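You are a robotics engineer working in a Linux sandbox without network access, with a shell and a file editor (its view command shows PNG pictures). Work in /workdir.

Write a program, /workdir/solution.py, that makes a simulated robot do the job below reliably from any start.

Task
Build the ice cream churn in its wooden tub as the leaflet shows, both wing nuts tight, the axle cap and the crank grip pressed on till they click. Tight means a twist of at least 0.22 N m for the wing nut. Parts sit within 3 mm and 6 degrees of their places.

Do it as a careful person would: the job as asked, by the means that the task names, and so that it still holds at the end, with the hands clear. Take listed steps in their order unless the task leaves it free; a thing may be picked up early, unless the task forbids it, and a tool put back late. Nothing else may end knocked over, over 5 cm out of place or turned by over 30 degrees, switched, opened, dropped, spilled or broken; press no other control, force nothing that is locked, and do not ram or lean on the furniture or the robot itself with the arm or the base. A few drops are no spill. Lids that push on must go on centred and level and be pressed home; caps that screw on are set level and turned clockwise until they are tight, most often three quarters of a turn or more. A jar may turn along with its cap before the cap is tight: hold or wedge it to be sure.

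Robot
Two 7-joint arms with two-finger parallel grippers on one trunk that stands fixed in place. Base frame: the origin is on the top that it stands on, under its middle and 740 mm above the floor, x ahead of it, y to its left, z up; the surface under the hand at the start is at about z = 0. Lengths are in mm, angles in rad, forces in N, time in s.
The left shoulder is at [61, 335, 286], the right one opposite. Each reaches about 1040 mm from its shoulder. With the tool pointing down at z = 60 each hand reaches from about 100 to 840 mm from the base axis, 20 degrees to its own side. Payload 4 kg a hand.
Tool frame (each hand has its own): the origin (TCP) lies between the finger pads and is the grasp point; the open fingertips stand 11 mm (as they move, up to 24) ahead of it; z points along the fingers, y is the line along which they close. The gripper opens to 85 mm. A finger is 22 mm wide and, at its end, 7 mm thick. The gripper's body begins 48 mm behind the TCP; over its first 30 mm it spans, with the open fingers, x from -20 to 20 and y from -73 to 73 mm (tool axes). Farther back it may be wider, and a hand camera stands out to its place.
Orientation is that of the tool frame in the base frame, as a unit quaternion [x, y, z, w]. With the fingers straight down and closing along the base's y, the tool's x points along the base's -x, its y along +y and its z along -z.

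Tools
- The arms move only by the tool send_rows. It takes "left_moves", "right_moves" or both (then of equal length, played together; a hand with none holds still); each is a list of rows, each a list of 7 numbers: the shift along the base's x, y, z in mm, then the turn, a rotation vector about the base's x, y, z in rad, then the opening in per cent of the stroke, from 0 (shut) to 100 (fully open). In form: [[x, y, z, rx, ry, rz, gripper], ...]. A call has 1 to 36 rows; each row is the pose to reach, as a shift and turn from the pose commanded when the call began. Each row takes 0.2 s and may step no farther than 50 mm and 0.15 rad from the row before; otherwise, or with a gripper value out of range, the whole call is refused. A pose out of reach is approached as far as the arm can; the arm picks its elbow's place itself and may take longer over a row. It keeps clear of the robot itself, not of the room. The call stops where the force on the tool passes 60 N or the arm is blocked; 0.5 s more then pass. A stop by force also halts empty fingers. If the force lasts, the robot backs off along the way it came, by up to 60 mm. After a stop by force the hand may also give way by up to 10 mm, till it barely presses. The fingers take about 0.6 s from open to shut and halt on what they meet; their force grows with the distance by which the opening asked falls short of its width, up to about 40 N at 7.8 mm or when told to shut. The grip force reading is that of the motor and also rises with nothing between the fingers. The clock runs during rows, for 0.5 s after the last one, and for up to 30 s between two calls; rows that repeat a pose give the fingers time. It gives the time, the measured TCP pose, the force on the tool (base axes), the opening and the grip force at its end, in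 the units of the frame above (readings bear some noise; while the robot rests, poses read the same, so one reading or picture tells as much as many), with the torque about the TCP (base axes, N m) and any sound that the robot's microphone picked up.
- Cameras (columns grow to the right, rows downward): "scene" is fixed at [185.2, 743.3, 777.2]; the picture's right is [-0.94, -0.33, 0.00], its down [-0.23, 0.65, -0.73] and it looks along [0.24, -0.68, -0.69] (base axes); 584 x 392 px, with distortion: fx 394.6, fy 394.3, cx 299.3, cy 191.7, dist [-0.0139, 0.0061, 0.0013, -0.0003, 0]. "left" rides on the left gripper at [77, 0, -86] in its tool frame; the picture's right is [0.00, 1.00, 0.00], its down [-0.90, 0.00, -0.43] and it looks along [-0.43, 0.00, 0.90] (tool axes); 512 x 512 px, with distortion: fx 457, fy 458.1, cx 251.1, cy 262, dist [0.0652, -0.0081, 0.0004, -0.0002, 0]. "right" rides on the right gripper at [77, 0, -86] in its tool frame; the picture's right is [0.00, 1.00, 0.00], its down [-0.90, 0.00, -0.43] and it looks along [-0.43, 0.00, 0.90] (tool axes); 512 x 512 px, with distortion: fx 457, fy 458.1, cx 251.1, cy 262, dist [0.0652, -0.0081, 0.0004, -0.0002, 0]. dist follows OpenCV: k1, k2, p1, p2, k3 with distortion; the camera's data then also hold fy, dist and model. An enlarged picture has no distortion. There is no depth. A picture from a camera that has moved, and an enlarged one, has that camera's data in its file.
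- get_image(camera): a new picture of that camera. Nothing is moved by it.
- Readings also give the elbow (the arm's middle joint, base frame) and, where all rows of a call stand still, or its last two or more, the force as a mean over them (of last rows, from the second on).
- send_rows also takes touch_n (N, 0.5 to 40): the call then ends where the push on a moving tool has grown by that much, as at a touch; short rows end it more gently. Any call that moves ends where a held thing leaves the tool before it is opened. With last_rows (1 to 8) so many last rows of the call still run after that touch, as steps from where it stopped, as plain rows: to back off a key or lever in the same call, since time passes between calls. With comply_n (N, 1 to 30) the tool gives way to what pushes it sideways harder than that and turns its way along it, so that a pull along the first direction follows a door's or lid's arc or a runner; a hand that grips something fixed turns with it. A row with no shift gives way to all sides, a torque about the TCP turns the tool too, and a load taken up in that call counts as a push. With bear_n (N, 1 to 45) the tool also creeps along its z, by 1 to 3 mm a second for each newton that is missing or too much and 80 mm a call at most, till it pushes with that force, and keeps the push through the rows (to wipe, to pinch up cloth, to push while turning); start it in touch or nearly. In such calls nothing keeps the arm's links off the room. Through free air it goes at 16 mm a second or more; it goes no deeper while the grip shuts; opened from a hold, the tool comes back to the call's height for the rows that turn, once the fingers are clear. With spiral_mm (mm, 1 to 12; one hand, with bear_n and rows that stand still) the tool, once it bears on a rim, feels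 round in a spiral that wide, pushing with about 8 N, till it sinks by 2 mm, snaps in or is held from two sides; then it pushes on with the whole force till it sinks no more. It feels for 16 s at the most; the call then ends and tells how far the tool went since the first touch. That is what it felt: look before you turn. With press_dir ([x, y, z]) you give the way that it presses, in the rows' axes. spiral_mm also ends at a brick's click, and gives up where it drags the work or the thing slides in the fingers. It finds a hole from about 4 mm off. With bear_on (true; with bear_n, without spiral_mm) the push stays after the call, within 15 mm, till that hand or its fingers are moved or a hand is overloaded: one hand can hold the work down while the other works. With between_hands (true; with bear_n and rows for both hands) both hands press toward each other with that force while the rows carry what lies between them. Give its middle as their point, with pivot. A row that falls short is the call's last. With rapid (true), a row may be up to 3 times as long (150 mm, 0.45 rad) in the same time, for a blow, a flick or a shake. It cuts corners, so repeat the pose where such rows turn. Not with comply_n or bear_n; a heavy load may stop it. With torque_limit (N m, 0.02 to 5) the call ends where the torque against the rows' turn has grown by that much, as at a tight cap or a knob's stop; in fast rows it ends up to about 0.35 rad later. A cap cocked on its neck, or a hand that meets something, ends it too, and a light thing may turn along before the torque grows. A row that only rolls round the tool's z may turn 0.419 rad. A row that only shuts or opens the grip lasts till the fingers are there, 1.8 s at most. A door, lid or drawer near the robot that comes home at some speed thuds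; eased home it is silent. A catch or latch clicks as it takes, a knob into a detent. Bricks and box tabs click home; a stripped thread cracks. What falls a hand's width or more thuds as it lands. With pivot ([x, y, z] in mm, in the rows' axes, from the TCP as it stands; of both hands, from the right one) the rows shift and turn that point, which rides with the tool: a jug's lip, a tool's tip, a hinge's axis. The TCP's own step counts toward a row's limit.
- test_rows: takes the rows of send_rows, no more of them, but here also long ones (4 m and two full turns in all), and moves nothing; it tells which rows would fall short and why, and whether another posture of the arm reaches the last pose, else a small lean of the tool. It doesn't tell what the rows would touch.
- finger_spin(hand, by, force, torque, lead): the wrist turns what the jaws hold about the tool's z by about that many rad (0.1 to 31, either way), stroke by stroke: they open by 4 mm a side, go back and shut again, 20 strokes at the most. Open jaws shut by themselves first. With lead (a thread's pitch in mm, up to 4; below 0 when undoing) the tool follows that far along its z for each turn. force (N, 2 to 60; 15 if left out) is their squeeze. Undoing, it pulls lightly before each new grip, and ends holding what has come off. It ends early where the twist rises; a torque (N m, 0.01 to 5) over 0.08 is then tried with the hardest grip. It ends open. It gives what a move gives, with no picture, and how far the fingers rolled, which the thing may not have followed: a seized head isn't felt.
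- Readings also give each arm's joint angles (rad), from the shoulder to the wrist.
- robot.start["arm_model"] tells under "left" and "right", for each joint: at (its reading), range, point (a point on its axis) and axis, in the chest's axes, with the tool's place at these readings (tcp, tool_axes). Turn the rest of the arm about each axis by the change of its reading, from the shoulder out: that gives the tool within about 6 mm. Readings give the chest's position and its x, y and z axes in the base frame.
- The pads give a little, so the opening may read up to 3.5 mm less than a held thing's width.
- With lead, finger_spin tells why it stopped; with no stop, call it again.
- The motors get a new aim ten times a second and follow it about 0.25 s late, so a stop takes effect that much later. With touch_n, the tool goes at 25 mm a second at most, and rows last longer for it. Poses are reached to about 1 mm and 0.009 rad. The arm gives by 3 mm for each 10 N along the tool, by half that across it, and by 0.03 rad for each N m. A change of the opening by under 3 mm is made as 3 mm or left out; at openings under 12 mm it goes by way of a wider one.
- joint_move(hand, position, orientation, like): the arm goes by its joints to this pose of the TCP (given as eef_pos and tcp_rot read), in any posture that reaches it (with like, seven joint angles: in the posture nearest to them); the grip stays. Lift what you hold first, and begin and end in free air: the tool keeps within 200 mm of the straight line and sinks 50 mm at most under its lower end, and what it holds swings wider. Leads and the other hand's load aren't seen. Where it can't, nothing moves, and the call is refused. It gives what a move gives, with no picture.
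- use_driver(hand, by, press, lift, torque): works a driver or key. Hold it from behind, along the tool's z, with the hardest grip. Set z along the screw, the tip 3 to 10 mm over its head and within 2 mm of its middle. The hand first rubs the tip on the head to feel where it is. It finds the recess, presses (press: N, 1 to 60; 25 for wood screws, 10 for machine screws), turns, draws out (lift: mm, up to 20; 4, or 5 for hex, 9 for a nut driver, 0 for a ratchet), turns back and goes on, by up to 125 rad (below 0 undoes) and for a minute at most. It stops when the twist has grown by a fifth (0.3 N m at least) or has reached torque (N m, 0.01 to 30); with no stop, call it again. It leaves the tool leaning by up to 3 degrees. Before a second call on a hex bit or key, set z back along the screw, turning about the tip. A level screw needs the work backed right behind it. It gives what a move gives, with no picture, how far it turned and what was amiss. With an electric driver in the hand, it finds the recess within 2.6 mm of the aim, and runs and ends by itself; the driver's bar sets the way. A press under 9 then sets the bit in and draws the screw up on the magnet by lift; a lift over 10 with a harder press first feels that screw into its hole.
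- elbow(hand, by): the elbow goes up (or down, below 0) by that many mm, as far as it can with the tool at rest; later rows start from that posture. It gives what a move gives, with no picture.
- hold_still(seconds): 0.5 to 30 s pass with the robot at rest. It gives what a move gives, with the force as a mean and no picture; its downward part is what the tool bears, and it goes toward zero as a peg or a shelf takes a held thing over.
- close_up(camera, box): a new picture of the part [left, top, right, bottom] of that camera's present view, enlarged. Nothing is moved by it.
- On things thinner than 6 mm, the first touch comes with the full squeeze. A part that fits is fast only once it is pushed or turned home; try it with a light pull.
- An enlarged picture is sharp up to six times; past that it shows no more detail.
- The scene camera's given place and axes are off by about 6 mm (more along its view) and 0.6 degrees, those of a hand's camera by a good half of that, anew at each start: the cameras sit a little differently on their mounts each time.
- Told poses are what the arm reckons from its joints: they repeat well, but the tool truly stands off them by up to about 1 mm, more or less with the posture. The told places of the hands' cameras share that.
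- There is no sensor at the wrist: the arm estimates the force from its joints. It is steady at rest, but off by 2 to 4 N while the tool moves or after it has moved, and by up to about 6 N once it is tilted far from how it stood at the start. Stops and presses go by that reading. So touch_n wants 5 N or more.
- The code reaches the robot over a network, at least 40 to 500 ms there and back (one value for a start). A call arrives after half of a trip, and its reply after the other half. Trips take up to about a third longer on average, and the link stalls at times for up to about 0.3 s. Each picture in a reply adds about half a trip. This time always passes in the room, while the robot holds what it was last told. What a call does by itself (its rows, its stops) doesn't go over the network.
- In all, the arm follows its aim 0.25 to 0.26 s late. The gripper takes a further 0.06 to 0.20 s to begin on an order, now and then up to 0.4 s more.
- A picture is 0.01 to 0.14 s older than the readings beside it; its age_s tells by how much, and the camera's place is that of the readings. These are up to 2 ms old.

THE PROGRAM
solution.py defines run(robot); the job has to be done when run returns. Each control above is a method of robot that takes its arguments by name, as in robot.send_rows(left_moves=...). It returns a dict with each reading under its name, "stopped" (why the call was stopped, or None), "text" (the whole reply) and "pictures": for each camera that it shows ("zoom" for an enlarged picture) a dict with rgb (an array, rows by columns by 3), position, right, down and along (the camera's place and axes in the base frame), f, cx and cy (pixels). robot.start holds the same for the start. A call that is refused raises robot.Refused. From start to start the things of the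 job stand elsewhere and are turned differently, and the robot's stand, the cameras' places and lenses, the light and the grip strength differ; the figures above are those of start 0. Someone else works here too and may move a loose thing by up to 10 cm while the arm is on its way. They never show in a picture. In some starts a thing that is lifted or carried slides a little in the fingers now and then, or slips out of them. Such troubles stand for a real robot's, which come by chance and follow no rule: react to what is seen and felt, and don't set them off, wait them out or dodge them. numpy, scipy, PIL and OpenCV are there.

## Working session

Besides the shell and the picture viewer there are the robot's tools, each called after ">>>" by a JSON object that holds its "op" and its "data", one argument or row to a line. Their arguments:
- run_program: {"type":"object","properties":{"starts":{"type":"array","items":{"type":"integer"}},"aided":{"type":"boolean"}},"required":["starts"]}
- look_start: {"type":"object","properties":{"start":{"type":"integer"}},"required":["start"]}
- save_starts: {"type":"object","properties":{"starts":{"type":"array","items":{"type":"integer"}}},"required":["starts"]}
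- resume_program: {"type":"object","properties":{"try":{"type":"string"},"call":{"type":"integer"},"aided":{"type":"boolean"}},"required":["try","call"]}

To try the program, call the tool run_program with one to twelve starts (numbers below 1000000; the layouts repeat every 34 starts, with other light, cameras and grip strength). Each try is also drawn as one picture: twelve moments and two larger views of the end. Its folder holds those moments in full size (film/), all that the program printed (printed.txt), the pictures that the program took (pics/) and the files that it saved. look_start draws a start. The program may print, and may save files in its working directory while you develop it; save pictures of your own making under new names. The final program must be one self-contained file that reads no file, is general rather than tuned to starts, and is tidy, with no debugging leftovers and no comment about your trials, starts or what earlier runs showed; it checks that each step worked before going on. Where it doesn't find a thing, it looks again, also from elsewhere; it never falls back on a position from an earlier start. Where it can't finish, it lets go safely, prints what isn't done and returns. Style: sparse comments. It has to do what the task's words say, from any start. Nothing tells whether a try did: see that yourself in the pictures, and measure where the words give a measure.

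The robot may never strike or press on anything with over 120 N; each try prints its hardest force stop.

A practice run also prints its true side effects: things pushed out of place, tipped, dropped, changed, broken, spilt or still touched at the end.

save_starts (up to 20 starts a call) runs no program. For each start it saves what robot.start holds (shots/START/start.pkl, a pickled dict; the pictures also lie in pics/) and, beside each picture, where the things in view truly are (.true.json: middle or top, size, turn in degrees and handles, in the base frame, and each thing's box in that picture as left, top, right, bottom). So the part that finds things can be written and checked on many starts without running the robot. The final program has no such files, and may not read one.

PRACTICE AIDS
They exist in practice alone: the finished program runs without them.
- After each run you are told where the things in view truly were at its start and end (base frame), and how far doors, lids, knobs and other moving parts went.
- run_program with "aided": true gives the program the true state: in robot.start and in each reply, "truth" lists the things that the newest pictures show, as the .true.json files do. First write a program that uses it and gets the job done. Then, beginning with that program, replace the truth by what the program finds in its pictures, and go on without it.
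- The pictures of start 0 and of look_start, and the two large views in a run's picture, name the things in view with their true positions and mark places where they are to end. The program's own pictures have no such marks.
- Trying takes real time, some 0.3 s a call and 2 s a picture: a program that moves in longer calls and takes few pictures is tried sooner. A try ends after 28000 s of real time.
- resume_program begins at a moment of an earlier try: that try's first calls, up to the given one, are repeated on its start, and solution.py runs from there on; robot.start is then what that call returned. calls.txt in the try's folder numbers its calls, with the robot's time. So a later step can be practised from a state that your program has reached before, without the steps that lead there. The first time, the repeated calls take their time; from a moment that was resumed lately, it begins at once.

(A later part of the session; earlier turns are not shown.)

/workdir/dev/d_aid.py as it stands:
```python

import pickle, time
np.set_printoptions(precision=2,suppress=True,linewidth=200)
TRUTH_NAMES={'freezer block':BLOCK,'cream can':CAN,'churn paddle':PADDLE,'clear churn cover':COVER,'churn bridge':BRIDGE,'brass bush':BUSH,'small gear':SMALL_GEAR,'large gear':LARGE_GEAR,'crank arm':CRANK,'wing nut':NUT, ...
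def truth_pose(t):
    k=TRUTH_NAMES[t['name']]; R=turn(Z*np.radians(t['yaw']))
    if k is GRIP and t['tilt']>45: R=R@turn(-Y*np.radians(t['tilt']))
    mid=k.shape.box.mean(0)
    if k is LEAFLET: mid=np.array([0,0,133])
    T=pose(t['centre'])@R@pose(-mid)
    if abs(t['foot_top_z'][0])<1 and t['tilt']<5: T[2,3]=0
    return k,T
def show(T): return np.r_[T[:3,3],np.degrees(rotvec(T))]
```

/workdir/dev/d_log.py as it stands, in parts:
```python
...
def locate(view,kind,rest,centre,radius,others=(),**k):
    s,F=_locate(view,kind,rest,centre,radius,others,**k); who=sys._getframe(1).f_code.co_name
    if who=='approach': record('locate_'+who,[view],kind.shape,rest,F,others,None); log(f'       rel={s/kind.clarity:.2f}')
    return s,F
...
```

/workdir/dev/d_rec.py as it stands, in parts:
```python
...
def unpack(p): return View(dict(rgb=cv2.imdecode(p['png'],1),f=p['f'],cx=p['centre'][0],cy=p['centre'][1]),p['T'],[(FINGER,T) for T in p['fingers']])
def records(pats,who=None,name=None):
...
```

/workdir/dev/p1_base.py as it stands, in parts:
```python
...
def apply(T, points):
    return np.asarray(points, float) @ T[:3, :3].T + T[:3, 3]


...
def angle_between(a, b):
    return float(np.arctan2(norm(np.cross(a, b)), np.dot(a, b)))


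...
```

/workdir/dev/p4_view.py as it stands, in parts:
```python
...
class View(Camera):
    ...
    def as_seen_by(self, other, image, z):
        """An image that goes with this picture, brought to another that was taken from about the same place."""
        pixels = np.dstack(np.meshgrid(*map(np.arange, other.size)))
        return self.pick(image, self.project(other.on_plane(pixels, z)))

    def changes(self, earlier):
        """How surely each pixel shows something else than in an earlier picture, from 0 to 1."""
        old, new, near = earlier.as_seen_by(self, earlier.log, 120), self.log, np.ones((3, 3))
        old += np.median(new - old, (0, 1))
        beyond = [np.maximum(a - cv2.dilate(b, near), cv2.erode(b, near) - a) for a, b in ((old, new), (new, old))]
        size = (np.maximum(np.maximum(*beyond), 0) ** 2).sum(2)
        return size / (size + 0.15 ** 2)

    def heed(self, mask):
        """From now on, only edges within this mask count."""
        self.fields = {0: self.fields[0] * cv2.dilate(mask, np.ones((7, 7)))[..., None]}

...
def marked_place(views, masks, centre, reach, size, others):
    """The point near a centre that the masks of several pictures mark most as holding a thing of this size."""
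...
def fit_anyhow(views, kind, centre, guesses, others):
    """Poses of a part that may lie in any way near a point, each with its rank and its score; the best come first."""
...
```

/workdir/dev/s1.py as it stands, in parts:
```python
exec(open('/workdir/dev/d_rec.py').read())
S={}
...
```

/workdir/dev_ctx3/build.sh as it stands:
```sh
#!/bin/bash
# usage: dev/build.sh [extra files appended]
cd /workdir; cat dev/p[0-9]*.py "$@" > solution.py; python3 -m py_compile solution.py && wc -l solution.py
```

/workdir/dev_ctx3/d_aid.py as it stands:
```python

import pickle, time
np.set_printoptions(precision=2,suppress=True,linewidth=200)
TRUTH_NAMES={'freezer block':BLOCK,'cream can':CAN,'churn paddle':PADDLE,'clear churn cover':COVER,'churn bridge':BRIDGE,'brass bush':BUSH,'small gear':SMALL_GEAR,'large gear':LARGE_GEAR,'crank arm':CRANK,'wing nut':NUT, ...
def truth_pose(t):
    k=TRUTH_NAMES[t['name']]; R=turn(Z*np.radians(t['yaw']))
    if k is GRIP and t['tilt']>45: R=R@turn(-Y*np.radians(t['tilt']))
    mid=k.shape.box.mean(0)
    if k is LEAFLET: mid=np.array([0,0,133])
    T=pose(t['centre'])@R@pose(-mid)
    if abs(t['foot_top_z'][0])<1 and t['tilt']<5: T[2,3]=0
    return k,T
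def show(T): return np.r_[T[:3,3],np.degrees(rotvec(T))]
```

```bash
cd /workdir; cat dev/p6_rig.py; cat dev/p5_arm.py
```

```text
def other(hand):
    return HANDS[hand == "left"]


def finger_tip(width):
    """How far the fingertips stand ahead of the TCP at this opening."""
    return np.sqrt(57.15 ** 2 - (width / 2 - 4.9) ** 2) - 32.44


@functools.cache
def gripper_balls(width):
    """Balls (x, y, z, radius) in the tool frame that fill the gripper, its camera and the wrist."""
    half, tip = width / 2, finger_tip(width)
    finger = [(x, half + 3.5, tip - back, 4) for x in (-7.5, 0, 7.5) for back in (4, 11, 18)]
    finger += [(x, half + out, tip - back, r) for x in (-6, 6) for out, back, r in ((6, 26, 7), (10, 35, 10))]
    finger += [(0, half + 15, tip - 48, 16), (0, 42 + half / 3, -64, 18), (0, 24, -68, 21), (0, 20, -100, 38)]
    body = [(0, 0, -68, 21), (75, 0, -95, 28), (45, 0, -110, 28), (0, 0, -135, 42), (0, 0, -185, 78), (0, 0, -260, 50)]
    return np.r_[finger, np.multiply(finger, (1, -1, 1, 1)), body]


def moved_balls(T, balls):
    return np.c_[apply(T, balls[:, :3]), balls[:, 3]]


def strung(a, b, r, count):
    return raised(np.linspace(a, b, count), r)


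TRUNK = np.r_[strung((0, 0, 0), (0, 0, 70), 50, 4), strung((-90, 0, 110), (50, 0, 110), 38, 7),
              strung((-50, 0, 130), (-150, 0, 850), 28, 26), [(-170, 0, 950, 110)]]
FOLDED = np.array([0, -0.3, 0, 0.5, 0, 1.2, 0])
STROKE = 85.2


class Rig:
    """The two arms, moved clear of all that is known to stand in the room."""

    def __init__(self, robot):
        self.robot, self.now, self.tools = robot, {}, {}
        self.note(robot.start)
        self.arms = {h: Arm(h, robot.start) for h in HANDS}
        self.lens = {h: robot.start["pictures"][h] for h in HANDS}
        self.told_mount = {h: inv(self.tool(h)) @ pose(p["position"], self.axes_of(p)) for h, p in self.lens.items()}
        self.mount = dict(self.told_mount)
        self.opening = {h: STROKE for h in HANDS}
        columns = [strung(a.root[:3, 3] * (1, 1, 0), a.root[:3, 3], 56, 8) for a in self.arms.values()]
        idle = {h: np.r_[self.arm_balls(h, FOLDED), strung(*self.arms[h].place(FOLDED)[1][:2], 66, 10)] for h in HANDS}
        self.fixed = {h: np.concatenate([TRUNK, *columns, idle[other(h)]]) for h in HANDS}
        self.folded = set()
        self.things = []
        self.wall = None
        self.aimed = {h: self.tool(h)[:3, 3] for h in HANDS}
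        self.hand, self.heard = HANDS[0], ""
        self.held = self.hold = self.squeezed = None

    def call(self, name, **arguments):
        try:
            reply = getattr(self.robot, name)(**arguments)
        except self.robot.Refused as refusal:
            raise Refused(f"{name} was refused: {refusal}")
        self.note(reply)
        self.heard += str(reply.get("heard") or "")
        if self.held and (self.width(self.hand) < 0.45 * self.squeezed or "left the tool" in (reply["stopped"] or "")):
            part, self.held = self.held, None
            part.T, self.aimed[self.hand] = self.load, self.tool(self.hand)[:3, 3]
            raise Lost(f"the {part.name} left the fingers")
        return reply

    def note(self, reply):
        self.now = reply
        for hand in HANDS:
            self.tools[hand] = pose(reply[hand + "_eef_pos"], Rotation.from_quat(reply[hand + "_tcp_rot"]).as_matrix())

    def tool(self, hand):
        return self.tools[hand]

    def joints(self, hand):
        return np.array(self.now[hand + "_joint angles"])

    def width(self, hand):
        return self.now[hand + "_grip_width"]

    def push(self, hand):
        return self.now[hand + "_wrist_force"][2]

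    def twist(self, hand):
        return self.now[hand + "_ft_torque"][2]

    @property
    def clicked(self):
        return "snap" in self.heard or "click" in self.heard

    @staticmethod
    def axes_of(picture):
        return Rotation.from_matrix(np.c_[picture["right"], picture["down"], picture["along"]]).as_matrix()

    @property
    def load(self):
        """The pose of the held part."""
        return self.tool(self.hand) @ self.hold

    def scenery(self, *but):
        """Shapes and poses of all known things that are not in the hand."""
        return [(t.shape, t.T) for t in self.things if t.T is not None and t is not self.held and t not in but]

    def in_sight(self, *but):
        """The scenery and the held part."""
        return self.scenery(*but) + ([(self.held.shape, self.load)] if self.held else [])

    def clearance(self, hand, balls, but=(), floor=0.0):
        """The least distance of these balls from the room, the trunk and the other arm, up to 60."""
        centres, radii = balls[:, :3], balls[:, 3]
        gap = min((centres[:, 2] - radii).min() - floor, 60.0)
        if self.wall is not None:
            gap = min(gap, (-apply(inv(self.wall), centres)[:, 1] - radii).min())
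        fixed = self.fixed[hand]
        gap = min(gap, (cdist(centres, fixed[:, :3]) - radii[:, None] - fixed[:, 3]).min())
        for shape, T in self.scenery(*but):
            local = apply(inv(T), centres)
            near = np.linalg.norm(local - np.clip(local, *shape.box), axis=1) - radii < gap
            if near.any():
                gap = min(gap, (shape.tree.query(local[near])[0] - radii[near]).min())
        return gap

    def arm_balls(self, hand, q, opening=STROKE):
        T, (shoulder, elbow, wrist) = self.arms[hand].place(q)
        links = strung((shoulder + elbow) / 2, elbow, 58, 5), strung(elbow, wrist, 56, 7)
        return np.concatenate([*links, moved_balls(T, gripper_balls(round(opening)))])

    def sweep(self, hand, stops):
        """The balls that fill the arm and its load, at each of many postures between these."""
        postures = [q for a, b in zip(stops, stops[1:] + stops[-1:])
                    for q in np.linspace(a, b, int(abs(b - a) @ (40, 40, 25, 30, 15, 15, 5)) + 1, endpoint=False)]
        balls = np.array([self.arm_balls(hand, q, max(self.width(hand), self.opening[hand])) for q in postures])
        if not self.held:
            return balls
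        load = raised(apply(self.hold, self.held.shape.sparse), 3)
        return np.concatenate([balls, [moved_balls(self.arms[hand].place(q)[0], load) for q in postures]], 1)

    def way_clearance(self, hand, stops):
        return self.clearance(hand, np.concatenate(self.sweep(hand, stops)))

    def can_pass(self, hand, tools, gap):
        """Whether the arm can go straight from one of these poses to the next."""
        stops = [self.arms[hand].solve(T) for T in tools]
        if any(q is None for q in stops) or any(abs(a - b).max() > 1.5 for a, b in zip(stops, stops[1:])):
            return False
        return self.way_clearance(hand, stops) > gap

    def lifted(self, hand, q, level):
        """A posture with the tool higher up: straight up if it can be, else drawn in or raised by the shoulder."""
        arm = self.arms[hand]
        T = arm.place(q)[0]
        inward, rise = (arm.root - T)[:3, 3] * (1, 1, 0), level - T[2, 3]
        swung = np.clip(q - arm.signs * (0, min(rise / norm(inward), 0.6), 0, 0, 0, 0, 0), arm.low, arm.high)
        for back in (0, 30, 60, 100, 150, 220):
            higher = arm.solve(pose(unit(inward) * back + Z * rise) @ T)
            if higher is not None and abs(higher - q).max() < 1.6:
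                return max((higher, swung), key=lambda p: self.way_clearance(hand, [q, p])) if back else higher
        return swung

    def detour(self, hand, start, goal, is_clear):
        """A way through postures picked at random, grown from both ends."""
        arm, random, trees = self.arms[hand], np.random.default_rng(0), ([[start]], [[goal]])
        for side in (0, 1) * 400:
            near = trees[side][random.integers(len(trees[side]))]
            q = np.clip(near[-1] + random.normal(0, 0.2, 7) * (1, 1, 0, 1, 1, 1, 1), arm.low, arm.high)
            if is_clear([near[-1], q]):
                trees[side].append([*near, q])
                far = min(trees[1 - side], key=lambda path: norm(path[-1] - q))
                if is_clear([q, far[-1]]):
                    return [*near, q, *far[::-1]][::-1 if side else 1]
        raise Trouble("there is no clear way")

    def route(self, hand, start, goal):
        """The lowest way between two postures that keeps well clear, but for what is close to something at its ends."""
        ends = [self.sweep(hand, [q])[0] for q in (start, goal)]
        rooms = [np.array([self.clearance(hand, ball[None]) - 3 for ball in end]) for end in ends]

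        def is_clear(stops, margin=5):
            balls = self.sweep(hand, stops)
            needs = [room + (margin - 5) / 150 * np.linalg.norm(balls - end, axis=2) for end, room in zip(ends, rooms)]
            balls[..., 3] += np.minimum(np.minimum(*needs), margin)
            return self.clearance(hand, np.concatenate(balls)) >= 0

        heights = [self.arms[hand].place(q)[0][2, 3] for q in (start, goal)]
        for margin, rise in itertools.product((20, 12, 5), (0, 50, 100, 160, 230, 320, 420)):
            level = min(heights) + rise
            stops = [start, *(self.lifted(hand, q, level) for q, z in zip((start, goal), heights) if z < level), goal]
            if is_clear(stops, margin):
                return stops
        return self.detour(hand, start, goal, is_clear)

    def swing(self, hand, start, goal):
        """A joint move, in pieces where the tool would stray, an outstretched arm would lag, or the robot refuses."""
        arm = self.arms[hand]
        path = np.array([arm.place(q)[0][:3, 3] for q in np.linspace(start, goal, 9)])
        strays = np.linalg.norm(path - np.linspace(path[0], path[-1], 9), axis=1).max() > 130
        sinks = path[:, 2].min() < path[[0, -1], 2].min() - 25
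        lags = norm((arm.place(start)[1][2] - arm.root[:3, 3])[:2]) > 650 and start[1] - goal[1] > 0.12
        T = arm.place(goal)[0]
        if not (strays or sinks or lags):
            with contextlib.suppress(Refused):
                quaternion = Rotation.from_matrix(T[:3, :3]).as_quat().tolist()
                self.call("joint_move", hand=hand, position=T[:3, 3].tolist(), orientation=quaternion, like=goal.tolist())
                self.aimed[hand] = T[:3, 3]
                return self.check_move(hand)
        if abs(goal - start).max() > 0.12:
            self.swing(hand, start, (start + goal) / 2)
            self.swing(hand, (start + goal) / 2, goal)
        else:
            self.glide(hand, T, touch_n=20)
            self.check_move(hand)

    def check_move(self, hand):
        if reason := self.now["stopped"]:
            self.call("hold_still", seconds=1.5)
            self.aimed[hand] = self.tool(hand)[:3, 3]
            raise Trouble(f"the arm {reason}")

    def go(self, hand, goal):
        for q in self.route(hand, self.joints(hand), goal)[1:]:
            if abs(q - self.joints(hand)).max() > 0.004:
                self.swing(hand, self.joints(hand), q)

    def fold(self, hand):
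        if hand not in self.folded:
            self.go(hand, np.r_[FOLDED[:6], np.clip(self.joints(hand)[6], -2.8, 2.8)])
            self.folded.add(hand)

    def travel(self, hand, T):
        """Takes the tool to T through free air, with the other arm folded away."""
        goal = self.arms[hand].solve(T)
        if goal is None:
            raise Trouble("a pose is out of reach")
        self.fold(other(hand))
        self.folded.discard(hand)
        self.hand = hand
        self.go(hand, goal)

    def rows(self, hand, rows, **options):
        """Plays rows of shifts and turns, and keeps count of the commanded position."""
        percent = float(np.clip(100 * self.opening[hand] / STROKE, 0, 100))
        origin, step = self.aimed[hand], np.array(rows[-1][:3], float)
        self.call("send_rows", **{hand + "_moves": [[*map(float, row), percent] for row in rows]}, **options)
        if self.now["stopped"]:
            step = unit(step) * (unit(step) @ (self.tool(hand)[:3, 3] - origin))
        self.aimed[hand] = origin + step

    def glide(self, hand, T, pace=25.0, **options):
        """Takes the tool to T along a straight line; of the arm's present miss, half is taken to last."""
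        here = self.tool(hand)
        origin = here[:3, 3] + np.clip((self.aimed[hand] - here[:3, 3]) / 2, -1.2, 1.2)
        step = np.r_[T[:3, 3] - origin, rotvec(T @ inv(here))]
        count = min(int(max(norm(step[:3]) / pace, norm(step[3:]) / 0.12)) + 1, 36)
        self.rows(hand, np.linspace(0, step, count + 1)[1:], **options)

    def roll(self, hand, angle, pace, rise=0.0, **options):
        """Turns the tool about the upright."""
        self.rows(hand, np.linspace(0, (0, 0, rise, 0, 0, angle), int(abs(angle) / pace) + 2)[1:], **options)

    def set_fingers(self, hand, opening):
        self.opening[hand] = opening
        self.rows(hand, np.zeros((1, 6)))

    def lift_clear(self, hand):
        """Raises the hand and its load straight up till they are clear of all things, as far as the arm reaches."""
        start = goal = self.tool(hand)
        for rise in (10, 20, 30, 50, 80, 110, 140, 170, 200):
            q = self.arms[hand].solve(shift(z=rise) @ start)
            if q is None:
                break
            goal = shift(z=rise) @ start
            if rise >= 30 and self.way_clearance(hand, [q]) > 9:
                break
        self.glide(hand, goal, pace=10, touch_n=20)
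        self.check_move(hand)

    def camera_at(self, hand, tool):
        """The hand's camera as it would see from this tool pose."""
        lens, width = self.lens[hand], self.width(hand)
        blockers = [(FINGER, tool @ turn(Z * a) @ shift(0, width / 2, finger_tip(width))) for a in (0, PI)]
        return Camera(tool @ self.mount[hand], lens["f"], (lens["cx"], lens["cy"]), lens["rgb"].shape[1::-1], blockers)

    def view(self, hand, around=None):
        """A picture from the hand's camera, enlarged round the given points if there are any."""
        if around is None:
            picture = self.robot.get_image(camera=hand)["pictures"][hand]
        else:
            camera = self.camera_at(hand, self.tool(hand))
            full = camera.size.min()
            uv = np.clip(camera.project(around), 0, full)
            side = int(np.clip(1.15 * np.ptp(uv, axis=0).max() + 20, full / 5, full))
            left, top = (int(c) for c in np.clip((uv.min(0) + uv.max(0) - side) / 2, 0, full - side))
            picture = self.robot.close_up(camera=hand, box=[left, top, left + side, top + side])["pictures"]["zoom"]
        # The camera's axes are told with more digits than the tool's.
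        self.tools[hand] = pose(self.tool(hand)[:3, 3], self.axes_of(picture) @ self.told_mount[hand][:3, :3].T)
        camera = self.camera_at(hand, self.tool(hand))
        return View(picture, camera.T, camera.blockers)

    def vantage(self, hand, eye, target, roll=0.0):
        """The tool pose that looks from eye to target, with the picture's top away from the arm's base."""
        along = unit(np.subtract(target, eye))
        right = unit(np.cross(along, way(heading(eye - self.arms[hand].root[:3, 3]) + roll)))
        return pose(eye, np.c_[right, np.cross(along, right), along]) @ inv(self.mount[hand])

# ---------------------------------------------------------------- the arms

class Arm:
    """Kinematics of one arm, which works with its elbow straight up."""

    def __init__(self, hand, start):
        model = start["arm_model"][hand]
        chest = pose(start["chest position"], np.transpose(start["chest axes"]))
        self.points = apply(chest, model["point"])
        self.axes = unit(model["axis"]) @ chest[:3, :3].T
        self.tool = chest @ pose(model["tcp"], Rotation.from_matrix(np.transpose(model["tool_axes"])).as_matrix())
        for k in reversed(range(7)):
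            back = self.joint(k, -model["at"][k])
            self.points[k + 1:] = apply(back, self.points[k + 1:])
            self.axes[k + 1:] = self.axes[k + 1:] @ back[:3, :3].T
            self.tool = back @ self.tool
        self.low, self.high = np.transpose(model["range"]) + np.outer((1, -1), JOINT_MARGINS)
        self.root = flat(*self.points[0, :2], heading(self.axes[1]) - PI / 2, self.points[1, 2])
        self.signs = np.sign((self.axes @ self.root[:3, :3])[range(7), (2, 1, 2, 1, 2, 1, 2)])
        self.upper, self.fore, self.reach = np.diff([*self.points[1::2, 2], self.tool[2, 3]])
        self.offset = apply(inv(self.root), self.tool[:3, 3])[1]

    def joint(self, k, angle):
        T = turn(self.axes[k] * angle)
        T[:3, 3] = self.points[k] - T[:3, :3] @ self.points[k]
        return T

    def place(self, q):
        """The tool's pose, and where shoulder, elbow and wrist are."""
        T, bends = np.eye(4), []
        for k in range(7):
            T = T @ self.joint(k, q[k])
            if k % 2:
                bends.append(apply(T, self.points[k]))
        return T @ self.tool, bends

    def solve(self, T):
        """The joint angles that put the tool at T, or None."""
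        x, y, z = apply(inv(self.root), T[:3, 3] - self.reach * T[:3, 2])
        out = np.sqrt(max(x * x + y * y - self.offset ** 2, 0))
        cos = (out * out + z * z - self.upper ** 2 - self.fore ** 2) / (2 * self.upper * self.fore)
        if out < 80 or abs(cos) > 1:
            return None
        bearing, elbow = np.arctan2(y, x) - np.arctan2(self.offset, out), np.arccos(cos)
        lean = np.arctan2(out, z) - np.arctan2(self.fore * np.sin(elbow), self.upper + self.fore * cos)
        forearm = self.root @ turn(Z * bearing) @ turn(Y * (lean + elbow))
        R = forearm[:3, :3].T @ T[:3, :3] @ self.tool[:3, :3].T @ self.root[:3, :3]
        s = 1 if R[0, 2] > -0.3 * abs(R[1, 2]) else -1
        wrist = np.arctan2(s * R[1, 2], s * R[0, 2]), s * np.arccos(min(R[2, 2], 1)), np.arctan2(s * R[2, 1], -s * R[2, 0])
        q = self.signs * (bearing, lean, 0, elbow, *wrist)
        return q if (q > self.low).all() and (q < self.high).all() and abs(q[5]) > 0.2 else None


JOINT_MARGINS = (0.1, 0.1, 0.1, 0.1, 0.1, 0.08, 0.2)
```

```bash
cd /workdir; cat dev/p7_plan.py; cat dev/d_rec.py; ls runs | tail -30
```

```text
# ---------------------------------------------------------------- planning

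# A part goes down to its seat in the tub through one or two mouths. A mouth belongs to a host, lies at
# some height and is entered when the part is at another; size is how much of the host to look at there.
Step = collections.namedtuple("Step", "kind seat mouths")
Mouth = collections.namedtuple("Mouth", "host height entry size play keyed", defaults=[False])
SHAFT, AXLE, STUD = Mouth(PADDLE, 188, 188, 13, 0.6), Mouth(BRIDGE, 211, 211, 10, 0.8), Mouth(TUB, 180, 183, 8, 0.8)
POCKET, TEETH = Mouth(TUB, 75, 75, 0, 1.5), Mouth(BRIDGE, 188, 188, 0, 0)
# Pressing the grip onto a crank that overhangs would lever the crank off. So the crank goes on half a turn
# back, where it sags onto the small gear, and is cranked forward at the end; what it drives starts back as well.
SAG, LAG = about((15, 0, 0), Y * 0.085), PI / 3
STEPS = (
    Step(BLOCK, shift(0, 66, 12), [POCKET]),
    Step(BLOCK, shift(0, -66, 12), [POCKET]),
    Step(CAN, shift(0, 0, 12), [Mouth(TUB, 22, 22, 0, 1.2)]),
    Step(PADDLE, flat(0, 0, LAG, 16.5), [Mouth(CAN, 140, 140, 50, 3), Mouth(CAN, 22, 23, 0, 1.0)]),
    Step(COVER, shift(0, 0, 134), [SHAFT._replace(entry=182, play=1.2), Mouth(CAN, 140, 140, 50, 1.0)]),
    Step(BRIDGE, shift(0, 0, 160), [Mouth(TUB, 188, 188, 0, 2), Mouth(TUB, 180, 180, 0, 0.8)]),
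    Step(NUT, shift(112, 0, 170), [STUD]),
    Step(NUT, shift(-112, 0, 170), [STUD]),
    Step(BUSH, shift(0, 0, 160), [SHAFT, Mouth(BRIDGE, 170, 170, 10, 0.7)]),
    Step(SMALL_GEAR, flat(0, 0, LAG, 178), [SHAFT._replace(keyed=True)]),
    Step(LARGE_GEAR, shift(48, 0, 178), [AXLE, TEETH]),
    Step(CRANK, flat(48, 0, PI, 192), [AXLE._replace(size=0), Mouth(LARGE_GEAR, 200, 200, 16, 0.7, True)]),
    Step(GRIP, shift(-14, 0, 200), [Mouth(CRANK, 222, 222, 10, 0.7)]),
    Step(CAP, shift(48, 0, 200), [AXLE]),
)
Plan = collections.namedtuple("Plan", "cost hand width grasp start goals")
WIDE, LOOSE = 16, 8
SLIGHT_TILTS = (0, 0.06, 0.15)
ALL_TILTS = (0, 0.15, 0.35, 0.6, 0.8, 1.0, 1.3, 1.55, 1.9, 2.2, 2.5, 2.8, 3.1)


def grasp_of(pinch, T, flip, tilt, floor=0.0):
    """The tool's pose on a part that rests at T, its fingertips just clear of what it rests on."""
    line = T @ pose(pinch.middle) @ turn(Z * (pinch.heading - PI / 2)) @ turn(X * pinch.slope)
    tool = line @ turn(Z * flip) @ turn(Y * (PI + tilt)) @ shift(z=pinch.depth)
    x, y, z, height = tool[2]
    low = max(0.0, floor + 1.5 + 11 * abs(x) + (pinch.width + WIDE + 14) / 2 * abs(y) - height) / max(1 - y * y, 0.1)
    return inv(T) @ tool @ shift(low * x * (1 - 0.9 * z), 0, low * (z + 0.9 * x * x) - finger_tip(pinch.width))


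def is_handy(tool):
    return abs(tool[2, 1]) < 0.8 and tool[2, 2] < -0.2


def headroom(balls):
    """How far a gripper is above the table, with a margin for all but the fingers."""
    return (balls[:, 2] - balls[:, 3] - 4 * (balls[:, 3] > 9)).min()


def fits(shape, pinch, grasp):
    """Whether the open gripper is clear of a part, and its pads will meet the part at the pinch."""
    balls = moved_balls(grasp, gripper_balls(round(pinch.width + WIDE)))
    if (shape.tree.query(balls[:, :3])[0] - balls[:, 3]).min() < 0.5:
        return False
    x, y, z = apply(inv(grasp), shape.skin).T
    between = y[(abs(x) < 11) & (z < finger_tip(pinch.width) - 1.5) & (abs(y) < pinch.width / 2 + 8)]
    return len(between) > 0 and np.ptp(between) > pinch.width - 3.5


def relabel(kind, T, like):
    """The same pose, turned by the part's symmetry to be as near as it can to another."""
    angle = yaw_of(inv(T) @ like)
    return T @ turn(Z * (angle - wrap(angle, kind.period) if kind.period else angle))


class Planner:
    """Chooses hands, grasps and, for parts that can't go straight to their seats, stops on the table."""

    def __init__(self, rig):
        self.rig = rig
        self.ground = None
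        self.shunned = []

    def stance(self, hand, but, tool, opening, back, rise):
        """How awkward it is to stand at a tool pose and to come to it, and the joint angles there."""
        rig, arm = self.rig, self.rig.arms[hand]
        q = arm.solve(tool) if is_handy(tool) else None
        nearby = [] if q is None else [arm.solve(tool @ shift(z=-back)), arm.solve(shift(z=rise) @ tool)]
        if q is None or any(p is None or abs(p - q).max() > 1.2 for p in nearby):
            return None
        balls = np.concatenate([rig.arm_balls(hand, q, opening), rig.arm_balls(hand, nearby[0], opening)])
        gap = rig.clearance(hand, balls, but, floor=-60)
        if gap < 1.5 or headroom(balls) < 0:
            return None
        strain = np.maximum(0.6 - np.minimum(q - arm.low, arm.high - q), 0).sum()
        failures = sum(abs(T - tool)[:3, :3].max() < 0.3 and norm((T - tool)[:3, 3]) < 10 for T in self.shunned)
        return 3 * strain + 0.3 * max(0, 12 - gap) + 2 * angle_between(tool[:3, 2], -Z) + 12 * abs(tool[2, 1]) + 4 * failures, q

    def takes(self, part, T, tilt, pinches, hands=HANDS):
        """The ways to take a part from pose T at one tilt: a plan with no goal yet, and the joint angles."""
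        shape = part.shape
        for (rank, pinch), flip, side in itertools.product(enumerate(pinches), (0, PI), {tilt, -tilt}):
            grasps = [(T @ S, grasp_of(pinch, T @ S, flip, side, shape.bottom(T))) for S in part.kind.turns]
            grasps = [(S, grasp) for S, grasp in grasps if is_handy(S @ grasp) and fits(shape, pinch, grasp)]
            for hand in hands:
                starts = [(S, grasp, self.stance(hand, [part], S @ grasp, pinch.width + WIDE, 45, 30)) for S, grasp in grasps]
                extra = 0.3 * min(rank, 2) + 1.5 * (hand != self.rig.hand)
                for S, grasp, (cost, q) in sorted((s for s in starts if s[2]), key=lambda s: s[2][0])[:3]:
                    yield Plan(cost + extra, hand, pinch.width, grasp, S, []), q

    def ends(self, part, take, goals, rise):
        """The plans that bring a part from one way of taking it to each of these poses."""
        plan, start = take
        for goal in goals:
            if stance := self.stance(plan.hand, [part], goal @ plan.grasp, plan.width + LOOSE, 24, rise):
                yield plan._replace(cost=plan.cost + stance[0] + 0.3 * abs(stance[1] - start).max(), goals=[goal, *goals])

    def best(self, part, T, goals, rise, tilts, pinches, hands=HANDS):
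        """The best hand and grasp to take a part from pose T to one of these poses."""
        for tilt in tilts if goals else ():
            plans = [plan for take in self.takes(part, T, tilt, pinches, hands) for plan in self.ends(part, take, goals, rise)]
            if plans:
                return min(plans, key=lambda plan: plan.cost)
        return None

    def spots(self, part):
        """Open places among those where things have stood, the handiest first."""
        rig, extent = self.rig, min(np.linalg.norm(part.shape.skin[:, :2], axis=1).max(), 50)
        grid = np.mgrid[tuple(map(slice, self.ground.min_bound, self.ground.max_bound, (30, 30)))].reshape(2, -1).T
        rated = []
        for spot in grid[self.ground.find_simplex(grid) >= 0]:
            balls = np.array([[*spot, 20, extent + 10], [*spot, 120, 50]])
            room = rig.clearance(rig.hand, balls, but=[part], floor=-200)
            reach = sum(max(0, abs(norm(spot - arm.root[:2, 3]) - 470) - 110) for arm in rig.arms.values())
            if room > 0:
                rated.append((0.15 * reach - room, *spot))
        spots = []
        for _, *spot in sorted(rated):
            if all(norm(np.subtract(spot, known)) > 100 for known in spots):
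                spots.append(spot)
        return spots[:7]

    def placings(self, part, spot, rest, period):
        """Poses in which a part can rest at a spot, clear of other things."""
        poses = [flat(*spot, yaw) @ rest for yaw in np.arange(0, period - 0.01, PI / 6)] or [flat(*spot, 0) @ rest]
        skins = [raised(apply(T, part.shape.sparse), 0) for T in poses]
        return [T for T, skin in zip(poses, skins) if self.rig.clearance(self.rig.hand, skin, [part], -200) > 12]

    def screwing_hands(self):
        """The elbow swings wide while the wrist rolls, so a hand near the wall must not do that."""
        return [h for h in HANDS if -apply(inv(self.rig.wall), self.rig.arms[h].root[:3, 3])[1] > 480]

    def steady(self, part, places, yaws, along):
        """The best hand and grasp to hold an upright round part and take it through these places without a turn."""
        pinch, options = part.kind.holds[0], []
        for hand, tilt, yaw in itertools.product(HANDS, (0, 0.15, -0.15, 0.35, -0.35), yaws):
            grasp = turn(Z * yaw) @ grasp_of(pinch, part.T, PI / 2, tilt)
            stances = [self.stance(hand, [part, *along], pose(at) @ grasp, pinch.width + WIDE, 30, 10) for at in places]
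            if all(stances):
                options.append((max(cost for cost, _ in stances) + 1.5 * (hand != self.rig.hand), hand, grasp))
        if not options:
            raise Trouble(f"the {part.name} is out of reach")
        return min(options, key=lambda option: option[0])[1:]

    def to_seat(self, part, T, step, seat):
        if lean_of(T) > 0.1:
            return None
        seats = [seat @ S for S in part.kind.turns]
        rise = step.mouths[0].entry - step.seat[2, 3] + 12
        if part.kind is NUT:
            return self.best(part, T, seats, rise, (0,), NUT.holds, self.screwing_hands())
        return self.best(part, T, seats, rise, SLIGHT_TILTS, part.kind.holds)

    def to_stop(self, part, step, seat):
        """A move to a place from which the part can go to its seat, or else can be stood up."""
        kind, spots = part.kind, self.spots(part)
        tilts = sorted(ALL_TILTS, key=lambda tilt: abs(tilt - lean_of(part.T) / 2))
        for spot in spots if lean_of(part.T) < 2 else ():
            standing = [T for T in self.placings(part, spot, np.eye(4), kind.period) if self.to_seat(part, T, step, seat)]
            if plan := self.best(part, part.T, [T @ S for T in standing for S in kind.turns], 30, tilts, kind.holds + kind.spare):
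                return plan
        return self.to_tip(part, spots)

    def to_tip(self, part, spots):
        """A move that leaves a fallen part so that it tips over to be as near to upright as it can."""
        shape, pinches, options = part.shape, part.kind.holds + part.kind.spare, []
        takes = [take for tilt in ALL_TILTS for take in self.takes(part, part.T, tilt, pinches)]
        for take, lean, side in itertools.product(takes, np.arange(-1.0, 1.2, 0.125), (0, -0.4, 0.4, -0.7, 0.7)):
            T = turn(X * side) @ turn(Y * (PI + lean)) @ inv(take[0].grasp)
            T = shape.grounded(pose(-apply(T, shape.middle)) @ T)
            drop = max(0.0, 0.5 - headroom(moved_balls(T @ take[0].grasp, gripper_balls(round(take[0].width + LOOSE)))))
            if drop < 8 and (not side or take[0].width < 12):
                farther = turn(unit(swing(Z, T[:3, 2])) * 0.25) @ T
                rest, worst = shape.settled(T), shape.settled(farther)
                cost = 3 * lean_of(rest) + 2 * lean_of(worst) + 1.5 * norm(rotvec(rest @ inv(T)))
                options.append((cost + 0.3 * drop + abs(side) + 0.15 * take[0].cost, take, shift(z=drop) @ T))
        for _, take, T in sorted(options, key=lambda option: option[0])[:300]:
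            for spot in spots[:3]:
                plans = sorted(self.ends(part, take, self.placings(part, spot, T, 2 * PI), 30), key=lambda plan: plan.cost)
                if plans:
                    return max(plans, key=lambda plan: self.prospect(part, shape.settled(plan.goals[0])))
        raise Trouble(f"the {part.name} can't be taken from where it is")

    def prospect(self, part, T):
        """Whether a part that lies at T can be taken from well behind its top, so as to be stood up."""
        takes = self.takes(part, T, max(0.0, lean_of(T) - 0.9), part.kind.holds + part.kind.spare)
        return next(takes, None) is not None
import os; os.chdir('/workdir'); exec(open('dev/d_data.py').read())
KINDS={k.name.replace(' ',''):k for k in TRUTH_NAMES.values()}
def unpack(p): return View(dict(rgb=cv2.imdecode(p['png'],1),f=p['f'],cx=p['centre'][0],cy=p['centre'][1]),p['T'],[(FINGER,T) for T in p['fingers']])
def records(pats,who=None,name=None):
    for pat in pats:
      for f in sorted(glob.glob(f'runs/{pat}*/dbg*.jpg')):
        b=os.path.basename(f)[7:-4]; w,n=b.rsplit('_',1)
        if (who and w not in who) or (name and n not in name): continue
        r=pickle.load(open(f[:f.rindex('dbg')+6]+'.pkl','rb')); r['f']=f[5:f.rindex('dbg')+6]; k=r['kind']=KINDS[r['name']]
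        c=[np.array(t['centre'])-apply(r['F'],k.shape.box.mean(0)) for t in r['truth'] or [] if TRUTH_NAMES.get(t['name']) is k]
        r['err']=min(c,key=norm) if c else np.full(3,999.); r['others']=[(KINDS[n].shape,T) for n,T in r['others']]
        yield r
029_start5
030_start10
030_start11
030_start13
030_start2
030_start3
030_start4
030_start7
030_start9
031_start10
031_start11
031_start13
031_start14
031_start2
031_start3
031_start4
031_start7
032_start15
032_start16
032_start17
032_start18
032_start19
032_start20
032_start21
032_start22
032_start23
032_start24
032_start25
032_start26
033_start26
```

```bash
cd /workdir; cat dev/d_data.py | head -40; cat > /tmp/o1.py <<'EOF'
exec(open('/workdir/dev/d_rec.py').read())
import time
rng=np.random.default_rng(0)
seen={}
for r in records(['032_start16','032_start18'],who=['approach']):
    if seen.get(r['name'],0)>=1: continue
    seen[r['name']]=seen.get(r['name'],0)+1
    views=[unpack(p) for p in r['views']]
    k=r['kind']; c=apply(r['F'],k.shape.middle)+rng.normal(0,3,3)
    t=time.process_time()
    res=fit_anyhow(views,k,c,[],r['others'])
    T=res[0][2]
    print(r['name'],'rank %.1f rel %.2f'%(res[0][0],res[0][1]/k.clarity),(apply(T,k.shape.middle)-apply(r['F'],k.shape.middle)).round(1),'tilt %.1f'%np.degrees(angle_between(T[:3,2],r['F'][:3,2])),'%.1fs'%(time.process_time()-t),flush=True)
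m=views[1].changes(views[0]); print(m.shape,m.dtype,m.mean())
t=time.process_time(); print(marked_place(views,[m,m],c,200,20,r['others']),time.process_time()-t)
views[0].heed(views[1].as_seen_by(views[0],m,10))
EOF
python3 /tmp/o1.py
```

```text
import sys,pickle,glob,json; sys.path[:0]=['dev','.']
from u import mont
from layout import truth
for f in sorted(glob.glob('dev/p[0-9]*.py'))+['dev/d_aid.py']: exec(compile(open(f).read(),f,'exec'))
def fingers(tool,width): return [(FINGER, tool @ turn(Z * a) @ shift(0, width / 2, finger_tip(width))) for a in (0, PI)]
def logview(l,mount=np.eye(4)):
    v=View(dict(rgb=l['rgb'],f=l['f'],cx=l['centre'][0],cy=l['centre'][1]),l['told']@mount,fingers(l['tool'],l['width'])); v.tool=l['tool']; return v
def dataset(shots=True):
    for s in (6,12,17,25):
        D=pickle.load(open(f'runs/010_start{s}/log.pkl','rb'))
        for i,l in enumerate(D['log']): yield f'{s}:{i}{l["tag"]}',logview(l),[truth_pose(t) for t in D['truth']]
    for s in range(34 if shots else 0):
        st=pickle.load(open(f'shots/{s}/start.pkl','rb'))
        for h in HANDS:
            p=st['pictures'][h]; tool=pose(st[h+'_eef_pos'],Rotation.from_quat(st[h+'_tcp_rot']).as_matrix())
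            yield f'{s}:{h}',View(p,pose(p['position'],Rig.axes_of(p)),fingers(tool,85)),[truth_pose(t) for t in truth(s)]
def overlay(v,items,up=1,col=(0,255,0),im=None):
    im=cv2.resize(v.rgb,None,fx=up,fy=up,interpolation=cv2.INTER_CUBIC) if im is None else im
    for sh,T in items:
        rows=v.edges_of(sh,T); uv,n=v.trace(rows,T)
        for p in uv: cv2.circle(im,tuple(np.round(((p+.5)*up-.5)*16).astype(int)),9,col,-1,cv2.LINE_AA,4)
    return im
freezerblock rank 7.0 rel 0.67 [-23.5 -25.1  55.1] tilt 44.9 10.4s
creamcan rank 14.7 rel 1.23 [-1.9  0.3  0.2] tilt 0.4 2.3s
paddle rank 11.4 rel 0.91 [ -8.6  -8.6 -20.7] tilt 11.1 19.5s
cover rank 14.1 rel 1.23 [-0.3 -0.6 -1.5] tilt 1.9 2.3s
bridge rank 12.7 rel 0.65 [ 39.6  -9.2 -46. ] tilt 89.8 25.8s
wingnut rank 10.9 rel 0.99 [-0.   0.  -0.1] tilt 2.3 10.4s
bush rank 13.2 rel 0.94 [ 0.3  0.3 -0.2] tilt 1.6 2.2s
smallgear rank 15.1 rel 1.13 [ 0.3  0.3 -0.4] tilt 0.6 5.8s
largegear rank 16.4 rel 1.00 [ 0.3 -0.4 -0.1] tilt 0.3 7.2s
crank rank 20.1 rel 1.00 [ 0.1  0.2 -0.4] tilt 0.4 21.7s
crankgrip rank 12.1 rel 0.96 [-0.5 -0.4  0.2] tilt 0.3 1.9s
axlecap rank 8.9 rel 0.81 [-0.9  0.  -3. ] tilt 179.5 1.9s
(512, 512) float32 0.5244949
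[ 215.31 -258.22   12.  ] 0.01800974100000019
```

```bash
cd /workdir; dev/build.sh dev/d_aid.py dev/d_log.py dev/d_slip.py; python3 -c "import ast;ast.parse(open('solution.py').read())"
```

```text
2479 solution.py
```

>>> {"op": "run_program", "data": {
  "starts": [27,28,29,30],
  "aided": true
}}

```text
start 27: the program ran to its end; ended at 2003 s after 1113 calls; force stops 0; side effects: ic can was dropped, not set down; ic block1 was dropped, not set down; ic block0 was dropped, not set down; picture: runs/034_start27/film.png
truly, at the start (base frame, mm): freezer block middle [529.0, 281.0, 66.0], turned 67.0 degrees; freezer block middle [558.0, 462.0, 66.0], turned 56.0 degrees; cream can middle [353.0, 298.0, 64.0], turned -101.0 degrees; churn paddle middle [330.0, -152.0, 86.0], turned 137.0 degrees; clear churn cover middle [352.0, 518.0, 11.0], turned 132.0 degrees; churn bridge middle [639.0, -197.0, 26.0], turned 46.0 degrees; brass bush middle [544.0, 204.0, 9.0], turned -158.0 degrees; small gear middle [195.0, 340.0, 5.0], turned 114.0 degrees; large gear middle [508.0, 39.0, 11.0], turned 46.0 degrees; crank arm middle [474.0, -264.0, 15.0], turned 170.0 degrees; wing nut middle [462.0, 321.0, 9.0], turned -1.0 degrees; wing nut middle [312.0, -271.0, 9.0], turned -84.0 degrees; axle cap middle [128.0, 9.0, 8.0], turned -45.0 degrees; wooden crank grip middle [154.0, 66.0, 12.0], turned -83.0 degrees; churn tub middle [345.0, 100.0, 90.0], turned -90.0 degrees; leaflet middle [745.0, 162.0, 133.0], turned -92.0 degrees
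truly, at the end (base frame, mm): freezer block middle [462.0, 328.0, 11.0], turned -82.0 degrees; freezer block middle [515.0, 233.0, 11.0], turned 113.0 degrees; cream can middle [343.0, 100.0, 76.0], turned 34.0 degrees; churn paddle middle [344.0, 100.0, 102.0], turned 149.0 degrees; clear churn cover middle [615.0, 171.0, 13.0], turned 74.0 degrees; churn bridge middle [345.0, 100.0, 186.0], turned -90.0 degrees; brass bush middle [344.0, 100.0, 169.0], turned -39.0 degrees; small gear middle [344.0, 100.0, 183.0], turned 61.0 degrees; large gear middle [345.0, 51.0, 189.0], turned 90.0 degrees; crank arm middle [391.0, 46.0, 57.0], turned 41.0 degrees; wing nut middle [464.0, 383.0, 7.0], turned 167.0 degrees; wing nut middle [344.0, -12.0, 179.0], turned 26.0 degrees; axle cap middle [128.0, 9.0, 8.0], turned -45.0 degrees; wooden crank grip middle [154.0, 66.0, 12.0], turned -83.0 degrees
Trouble: [140s] the freezer block can't be taken from where it is.
Trouble: [166s] the freezer block can't be taken from where it is.
Trouble: [173s] the freezer block can't be taken from where it is.
Trouble: [181s] the freezer block can't be taken from where it is.
Trouble: [188s] the freezer block can't be taken from where it is.
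Trouble: [195s] the freezer block can't be taken from where it is.
FAILED freezer block
Trouble: [301s] the freezer block is not where it was.
Trouble: [308s] the freezer block can't be taken from where it is.
Trouble: [320s] the freezer block can't be taken from where it is.
Trouble: [327s] the freezer block can't be taken from where it is.
Trouble: [334s] the freezer block can't be taken from where it is.
Trouble: [342s] the freezer block can't be taken from where it is.
FAILED freezer block
FAILED cover
Trouble: [657s] the bridge is not where it was.
Trouble: [879s] the wing nut is not where it was.
Trouble: [905s] the fingers met something at the wing nut.
Trouble: [936s] the fingers missed the wing nut.
Trouble: [1181s] the wing nut is not where it was.
Trouble: [1285s] the wing nut is not where it was.
Trouble: [1400s] the wing nut is not where it was.
FAILED wing nut
Trouble: [1526s] the bush needs another grasp.
Trouble: [1536s] the bush needs another grasp.
Trouble: [1766s] the large gear is not where it was.
Trouble: [1933s] the crank can't be taken from where it is.
Trouble: [1966s] the crank can't be taken from where it is.
Trouble: [1972s] the crank can't be taken from where it is.
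Trouble: [1978s] the crank can't be taken from where it is.
Trouble: [1983s] the crank can't be taken from where it is.
Trouble: [1989s] the crank can't be taken from where it is.
FAILED crank
Trouble: [1994s] stop.
gave up at crank

start 28: the program ran to its end; ended at 1380 s after 784 calls; force stops 0; side effects: none; picture: runs/034_start28/film.png
truly, at the start (base frame, mm): freezer block middle [264.0, 153.0, 66.0], turned 6.0 degrees; freezer block middle [215.0, 198.0, 66.0], turned 63.0 degrees; cream can middle [276.0, 4.0, 64.0], turned -65.0 degrees; churn paddle middle [497.0, -87.0, 86.0], turned 35.0 degrees; clear churn cover middle [80.0, 141.0, 11.0], turned -124.0 degrees; churn bridge middle [663.0, -315.0, 26.0], turned 125.0 degrees; brass bush middle [121.0, -183.0, 9.0], turned 162.0 degrees; small gear middle [458.0, 26.0, 5.0], turned -149.0 degrees; large gear middle [654.0, -479.0, 11.0], turned -2.0 degrees; crank arm middle [446.0, -430.0, 15.0], turned 104.0 degrees; wing nut middle [334.0, 108.0, 9.0], turned 46.0 degrees; wing nut middle [570.0, -379.0, 9.0], turned 133.0 degrees; axle cap middle [420.0, -561.0, 8.0], turned 44.0 degrees; wooden crank grip middle [756.0, -161.0, 12.0], turned 70.0 degrees; leaflet middle [605.0, 84.0, 133.0], turned -46.0 degrees; churn tub middle [350.0, -216.0, 90.0], turned -45.0 degrees
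truly, at the end (base frame, mm): freezer block middle [304.0, -262.0, 78.0], turned 135.0 degrees; freezer block middle [396.0, -168.0, 78.0], turned -45.0 degrees; cream can middle [350.0, -215.0, 76.0], turned -95.0 degrees; churn paddle middle [350.0, -215.0, 102.0], turned 16.0 degrees; clear churn cover middle [350.0, -215.0, 145.0], turned 121.0 degrees; churn bridge middle [350.0, -215.0, 185.0], turned -45.0 degrees; brass bush middle [350.0, -215.0, 169.0], turned -168.0 degrees; small gear middle [350.0, -216.0, 183.0], turned 105.0 degrees; large gear middle [413.0, -248.0, 43.0], turned 80.0 degrees; crank arm middle [446.0, -430.0, 15.0], turned 104.0 degrees; wing nut middle [429.0, -295.0, 179.0], turned 87.0 degrees; wing nut middle [270.0, -137.0, 179.0], turned 113.0 degrees; axle cap middle [420.0, -561.0, 8.0], turned 44.0 degrees; wooden crank grip middle [756.0, -161.0, 12.0], turned 70.0 degrees
Trouble: [1210s] the small gear is not where it was.
Trouble: [1300s] the large gear can't be taken from where it is.
Trouble: [1320s] the large gear can't be taken from where it is.
Trouble: [1329s] the large gear can't be taken from where it is.
Trouble: [1339s] the large gear can't be taken from where it is.
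Trouble: [1347s] the large gear can't be taken from where it is.
Trouble: [1358s] the large gear can't be taken from where it is.
FAILED large gear
Trouble: [1366s] stop.
gave up at large gear

start 29: the program ran to its end; ended at 907 s after 454 calls; force stops 0; side effects: ic bridge was dropped, not set down; ic can was dropped, not set down; ic block1 was dropped, not set down; picture: runs/034_start29/film.png
truly, at the start (base frame, mm): freezer block middle [585.0, 112.0, 66.0], turned -123.0 degrees; freezer block middle [166.0, 98.0, 66.0], turned 170.0 degrees; cream can middle [366.0, 118.0, 64.0], turned 21.0 degrees; churn paddle middle [519.0, -73.0, 86.0], turned 178.0 degrees; clear churn cover middle [329.0, 304.0, 11.0], turned 160.0 degrees; churn bridge middle [384.0, -530.0, 26.0], turned 155.0 degrees; brass bush middle [542.0, 224.0, 9.0], turned 38.0 degrees; small gear middle [476.0, 111.0, 5.0], turned 74.0 degrees; large gear middle [170.0, -420.0, 11.0], turned 164.0 degrees; crank arm middle [388.0, -301.0, 15.0], turned -173.0 degrees; wing nut middle [214.0, -235.0, 9.0], turned -133.0 degrees; wing nut middle [285.0, -348.0, 9.0], turned -157.0 degrees; axle cap middle [180.0, -146.0, 8.0], turned 164.0 degrees; wooden crank grip middle [275.0, -277.0, 12.0], turned 94.0 degrees; churn tub middle [345.0, -100.0, 90.0], turned -90.0 degrees; leaflet middle [733.0, -98.0, 133.0], turned -89.0 degrees
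truly, at the end (base frame, mm): freezer block middle [412.0, -101.0, 78.0], turned -90.0 degrees; freezer block middle [280.0, -100.0, 78.0], turned 90.0 degrees; cream can middle [346.0, -100.0, 76.0], turned 65.0 degrees; churn paddle middle [346.0, -100.0, 102.0], turned 150.0 degrees; clear churn cover middle [346.0, -100.0, 145.0], turned -172.0 degrees; churn bridge middle [396.0, -205.0, 29.0], turned -128.0 degrees; brass bush middle [542.0, 224.0, 9.0], turned 38.0 degrees; small gear middle [476.0, 111.0, 5.0], turned 74.0 degrees; large gear middle [170.0, -420.0, 11.0], turned 164.0 degrees; crank arm middle [392.0, -303.0, 15.0], turned -171.0 degrees; wing nut middle [214.0, -235.0, 9.0], turned -133.0 degrees; wing nut middle [285.0, -348.0, 9.0], turned -157.0 degrees; axle cap middle [180.0, -146.0, 8.0], turned 164.0 degrees; wooden crank grip middle [275.0, -277.0, 12.0], turned 94.0 degrees
Trouble: [340s] the cream can left the fingers.
Trouble: [695s] the bridge is not where it was.
Trouble: [740s] the bridge is not where it was.
Trouble: [786s] the bridge is not where it was.
Trouble: [844s] the fingers met something at the bridge.
Trouble: [860s] the bridge can't be taken from where it is.
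Trouble: [892s] the bridge can't be taken from where it is.
FAILED bridge
Trouble: [897s] stop.
gave up at bridge

start 30: the program ran to its end; ended at 2048 s after 1103 calls; force stops 0; side effects: ic can was dropped, not set down; ic block1 was dropped, not set down; ic dasher was dropped, not set down; picture: runs/034_start30/film.png
truly, at the start (base frame, mm): freezer block middle [537.0, 195.0, 66.0], turned -87.0 degrees; freezer block middle [540.0, 87.0, 66.0], turned -7.0 degrees; cream can middle [544.0, 336.0, 64.0], turned -174.0 degrees; churn paddle middle [204.0, -215.0, 86.0], turned -68.0 degrees; clear churn cover middle [464.0, 470.0, 11.0], turned 86.0 degrees; churn bridge middle [519.0, -182.0, 26.0], turned -84.0 degrees; brass bush middle [490.0, 213.0, 9.0], turned -25.0 degrees; small gear middle [174.0, 273.0, 5.0], turned 8.0 degrees; large gear middle [539.0, 15.0, 11.0], turned 166.0 degrees; crank arm middle [312.0, -171.0, 15.0], turned -101.0 degrees; wing nut middle [207.0, -16.0, 9.0], turned 111.0 degrees; wing nut middle [442.0, -67.0, 9.0], turned 173.0 degrees; axle cap middle [601.0, -230.0, 8.0], turned 160.0 degrees; wooden crank grip middle [380.0, -278.0, 12.0], turned 0.0 degrees; churn tub middle [345.0, 100.0, 90.0], turned -90.0 degrees
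truly, at the end (base frame, mm): freezer block middle [409.0, 100.0, 78.0], turned -91.0 degrees; freezer block middle [277.0, 100.0, 78.0], turned 89.0 degrees; cream can middle [345.0, 101.0, 76.0], turned 109.0 degrees; churn paddle middle [345.0, 100.0, 102.0], turned -31.0 degrees; clear churn cover middle [345.0, 101.0, 145.0], turned -15.0 degrees; churn bridge middle [344.0, 100.0, 185.0], turned -91.0 degrees; small gear middle [345.0, 100.0, 182.0], turned -32.0 degrees; large gear middle [343.0, 51.0, 189.0], turned 179.0 degrees; crank arm middle [405.0, 6.0, 14.0], turned 21.0 degrees; wing nut middle [343.0, -12.0, 179.0], turned 120.0 degrees; wing nut middle [346.0, 212.0, 179.0], turned -38.0 degrees; axle cap middle [601.0, -230.0, 8.0], turned 160.0 degrees; wooden crank grip middle [380.0, -285.0, 12.0], turned -78.0 degrees
Trouble: [1337s] the bush is not where it was.
Trouble: [1389s] the bush is not where it was.
Trouble: [1434s] the bush is not where it was.
Trouble: [1495s] the bush is not where it was.
FAILED bush
Trouble: [1623s] the large gear is not where it was.
Trouble: [1787s] the crank is not where it was.
Trouble: [1849s] the crank is not where it was.
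Trouble: [1912s] the crank is not where it was.
Trouble: [1976s] the crank is not where it was.
Trouble: [2000s] the crank can't be taken from where it is.
Trouble: [2034s] the crank can't be taken from where it is.
FAILED crank
Trouble: [2039s] stop.
gave up at crank
```

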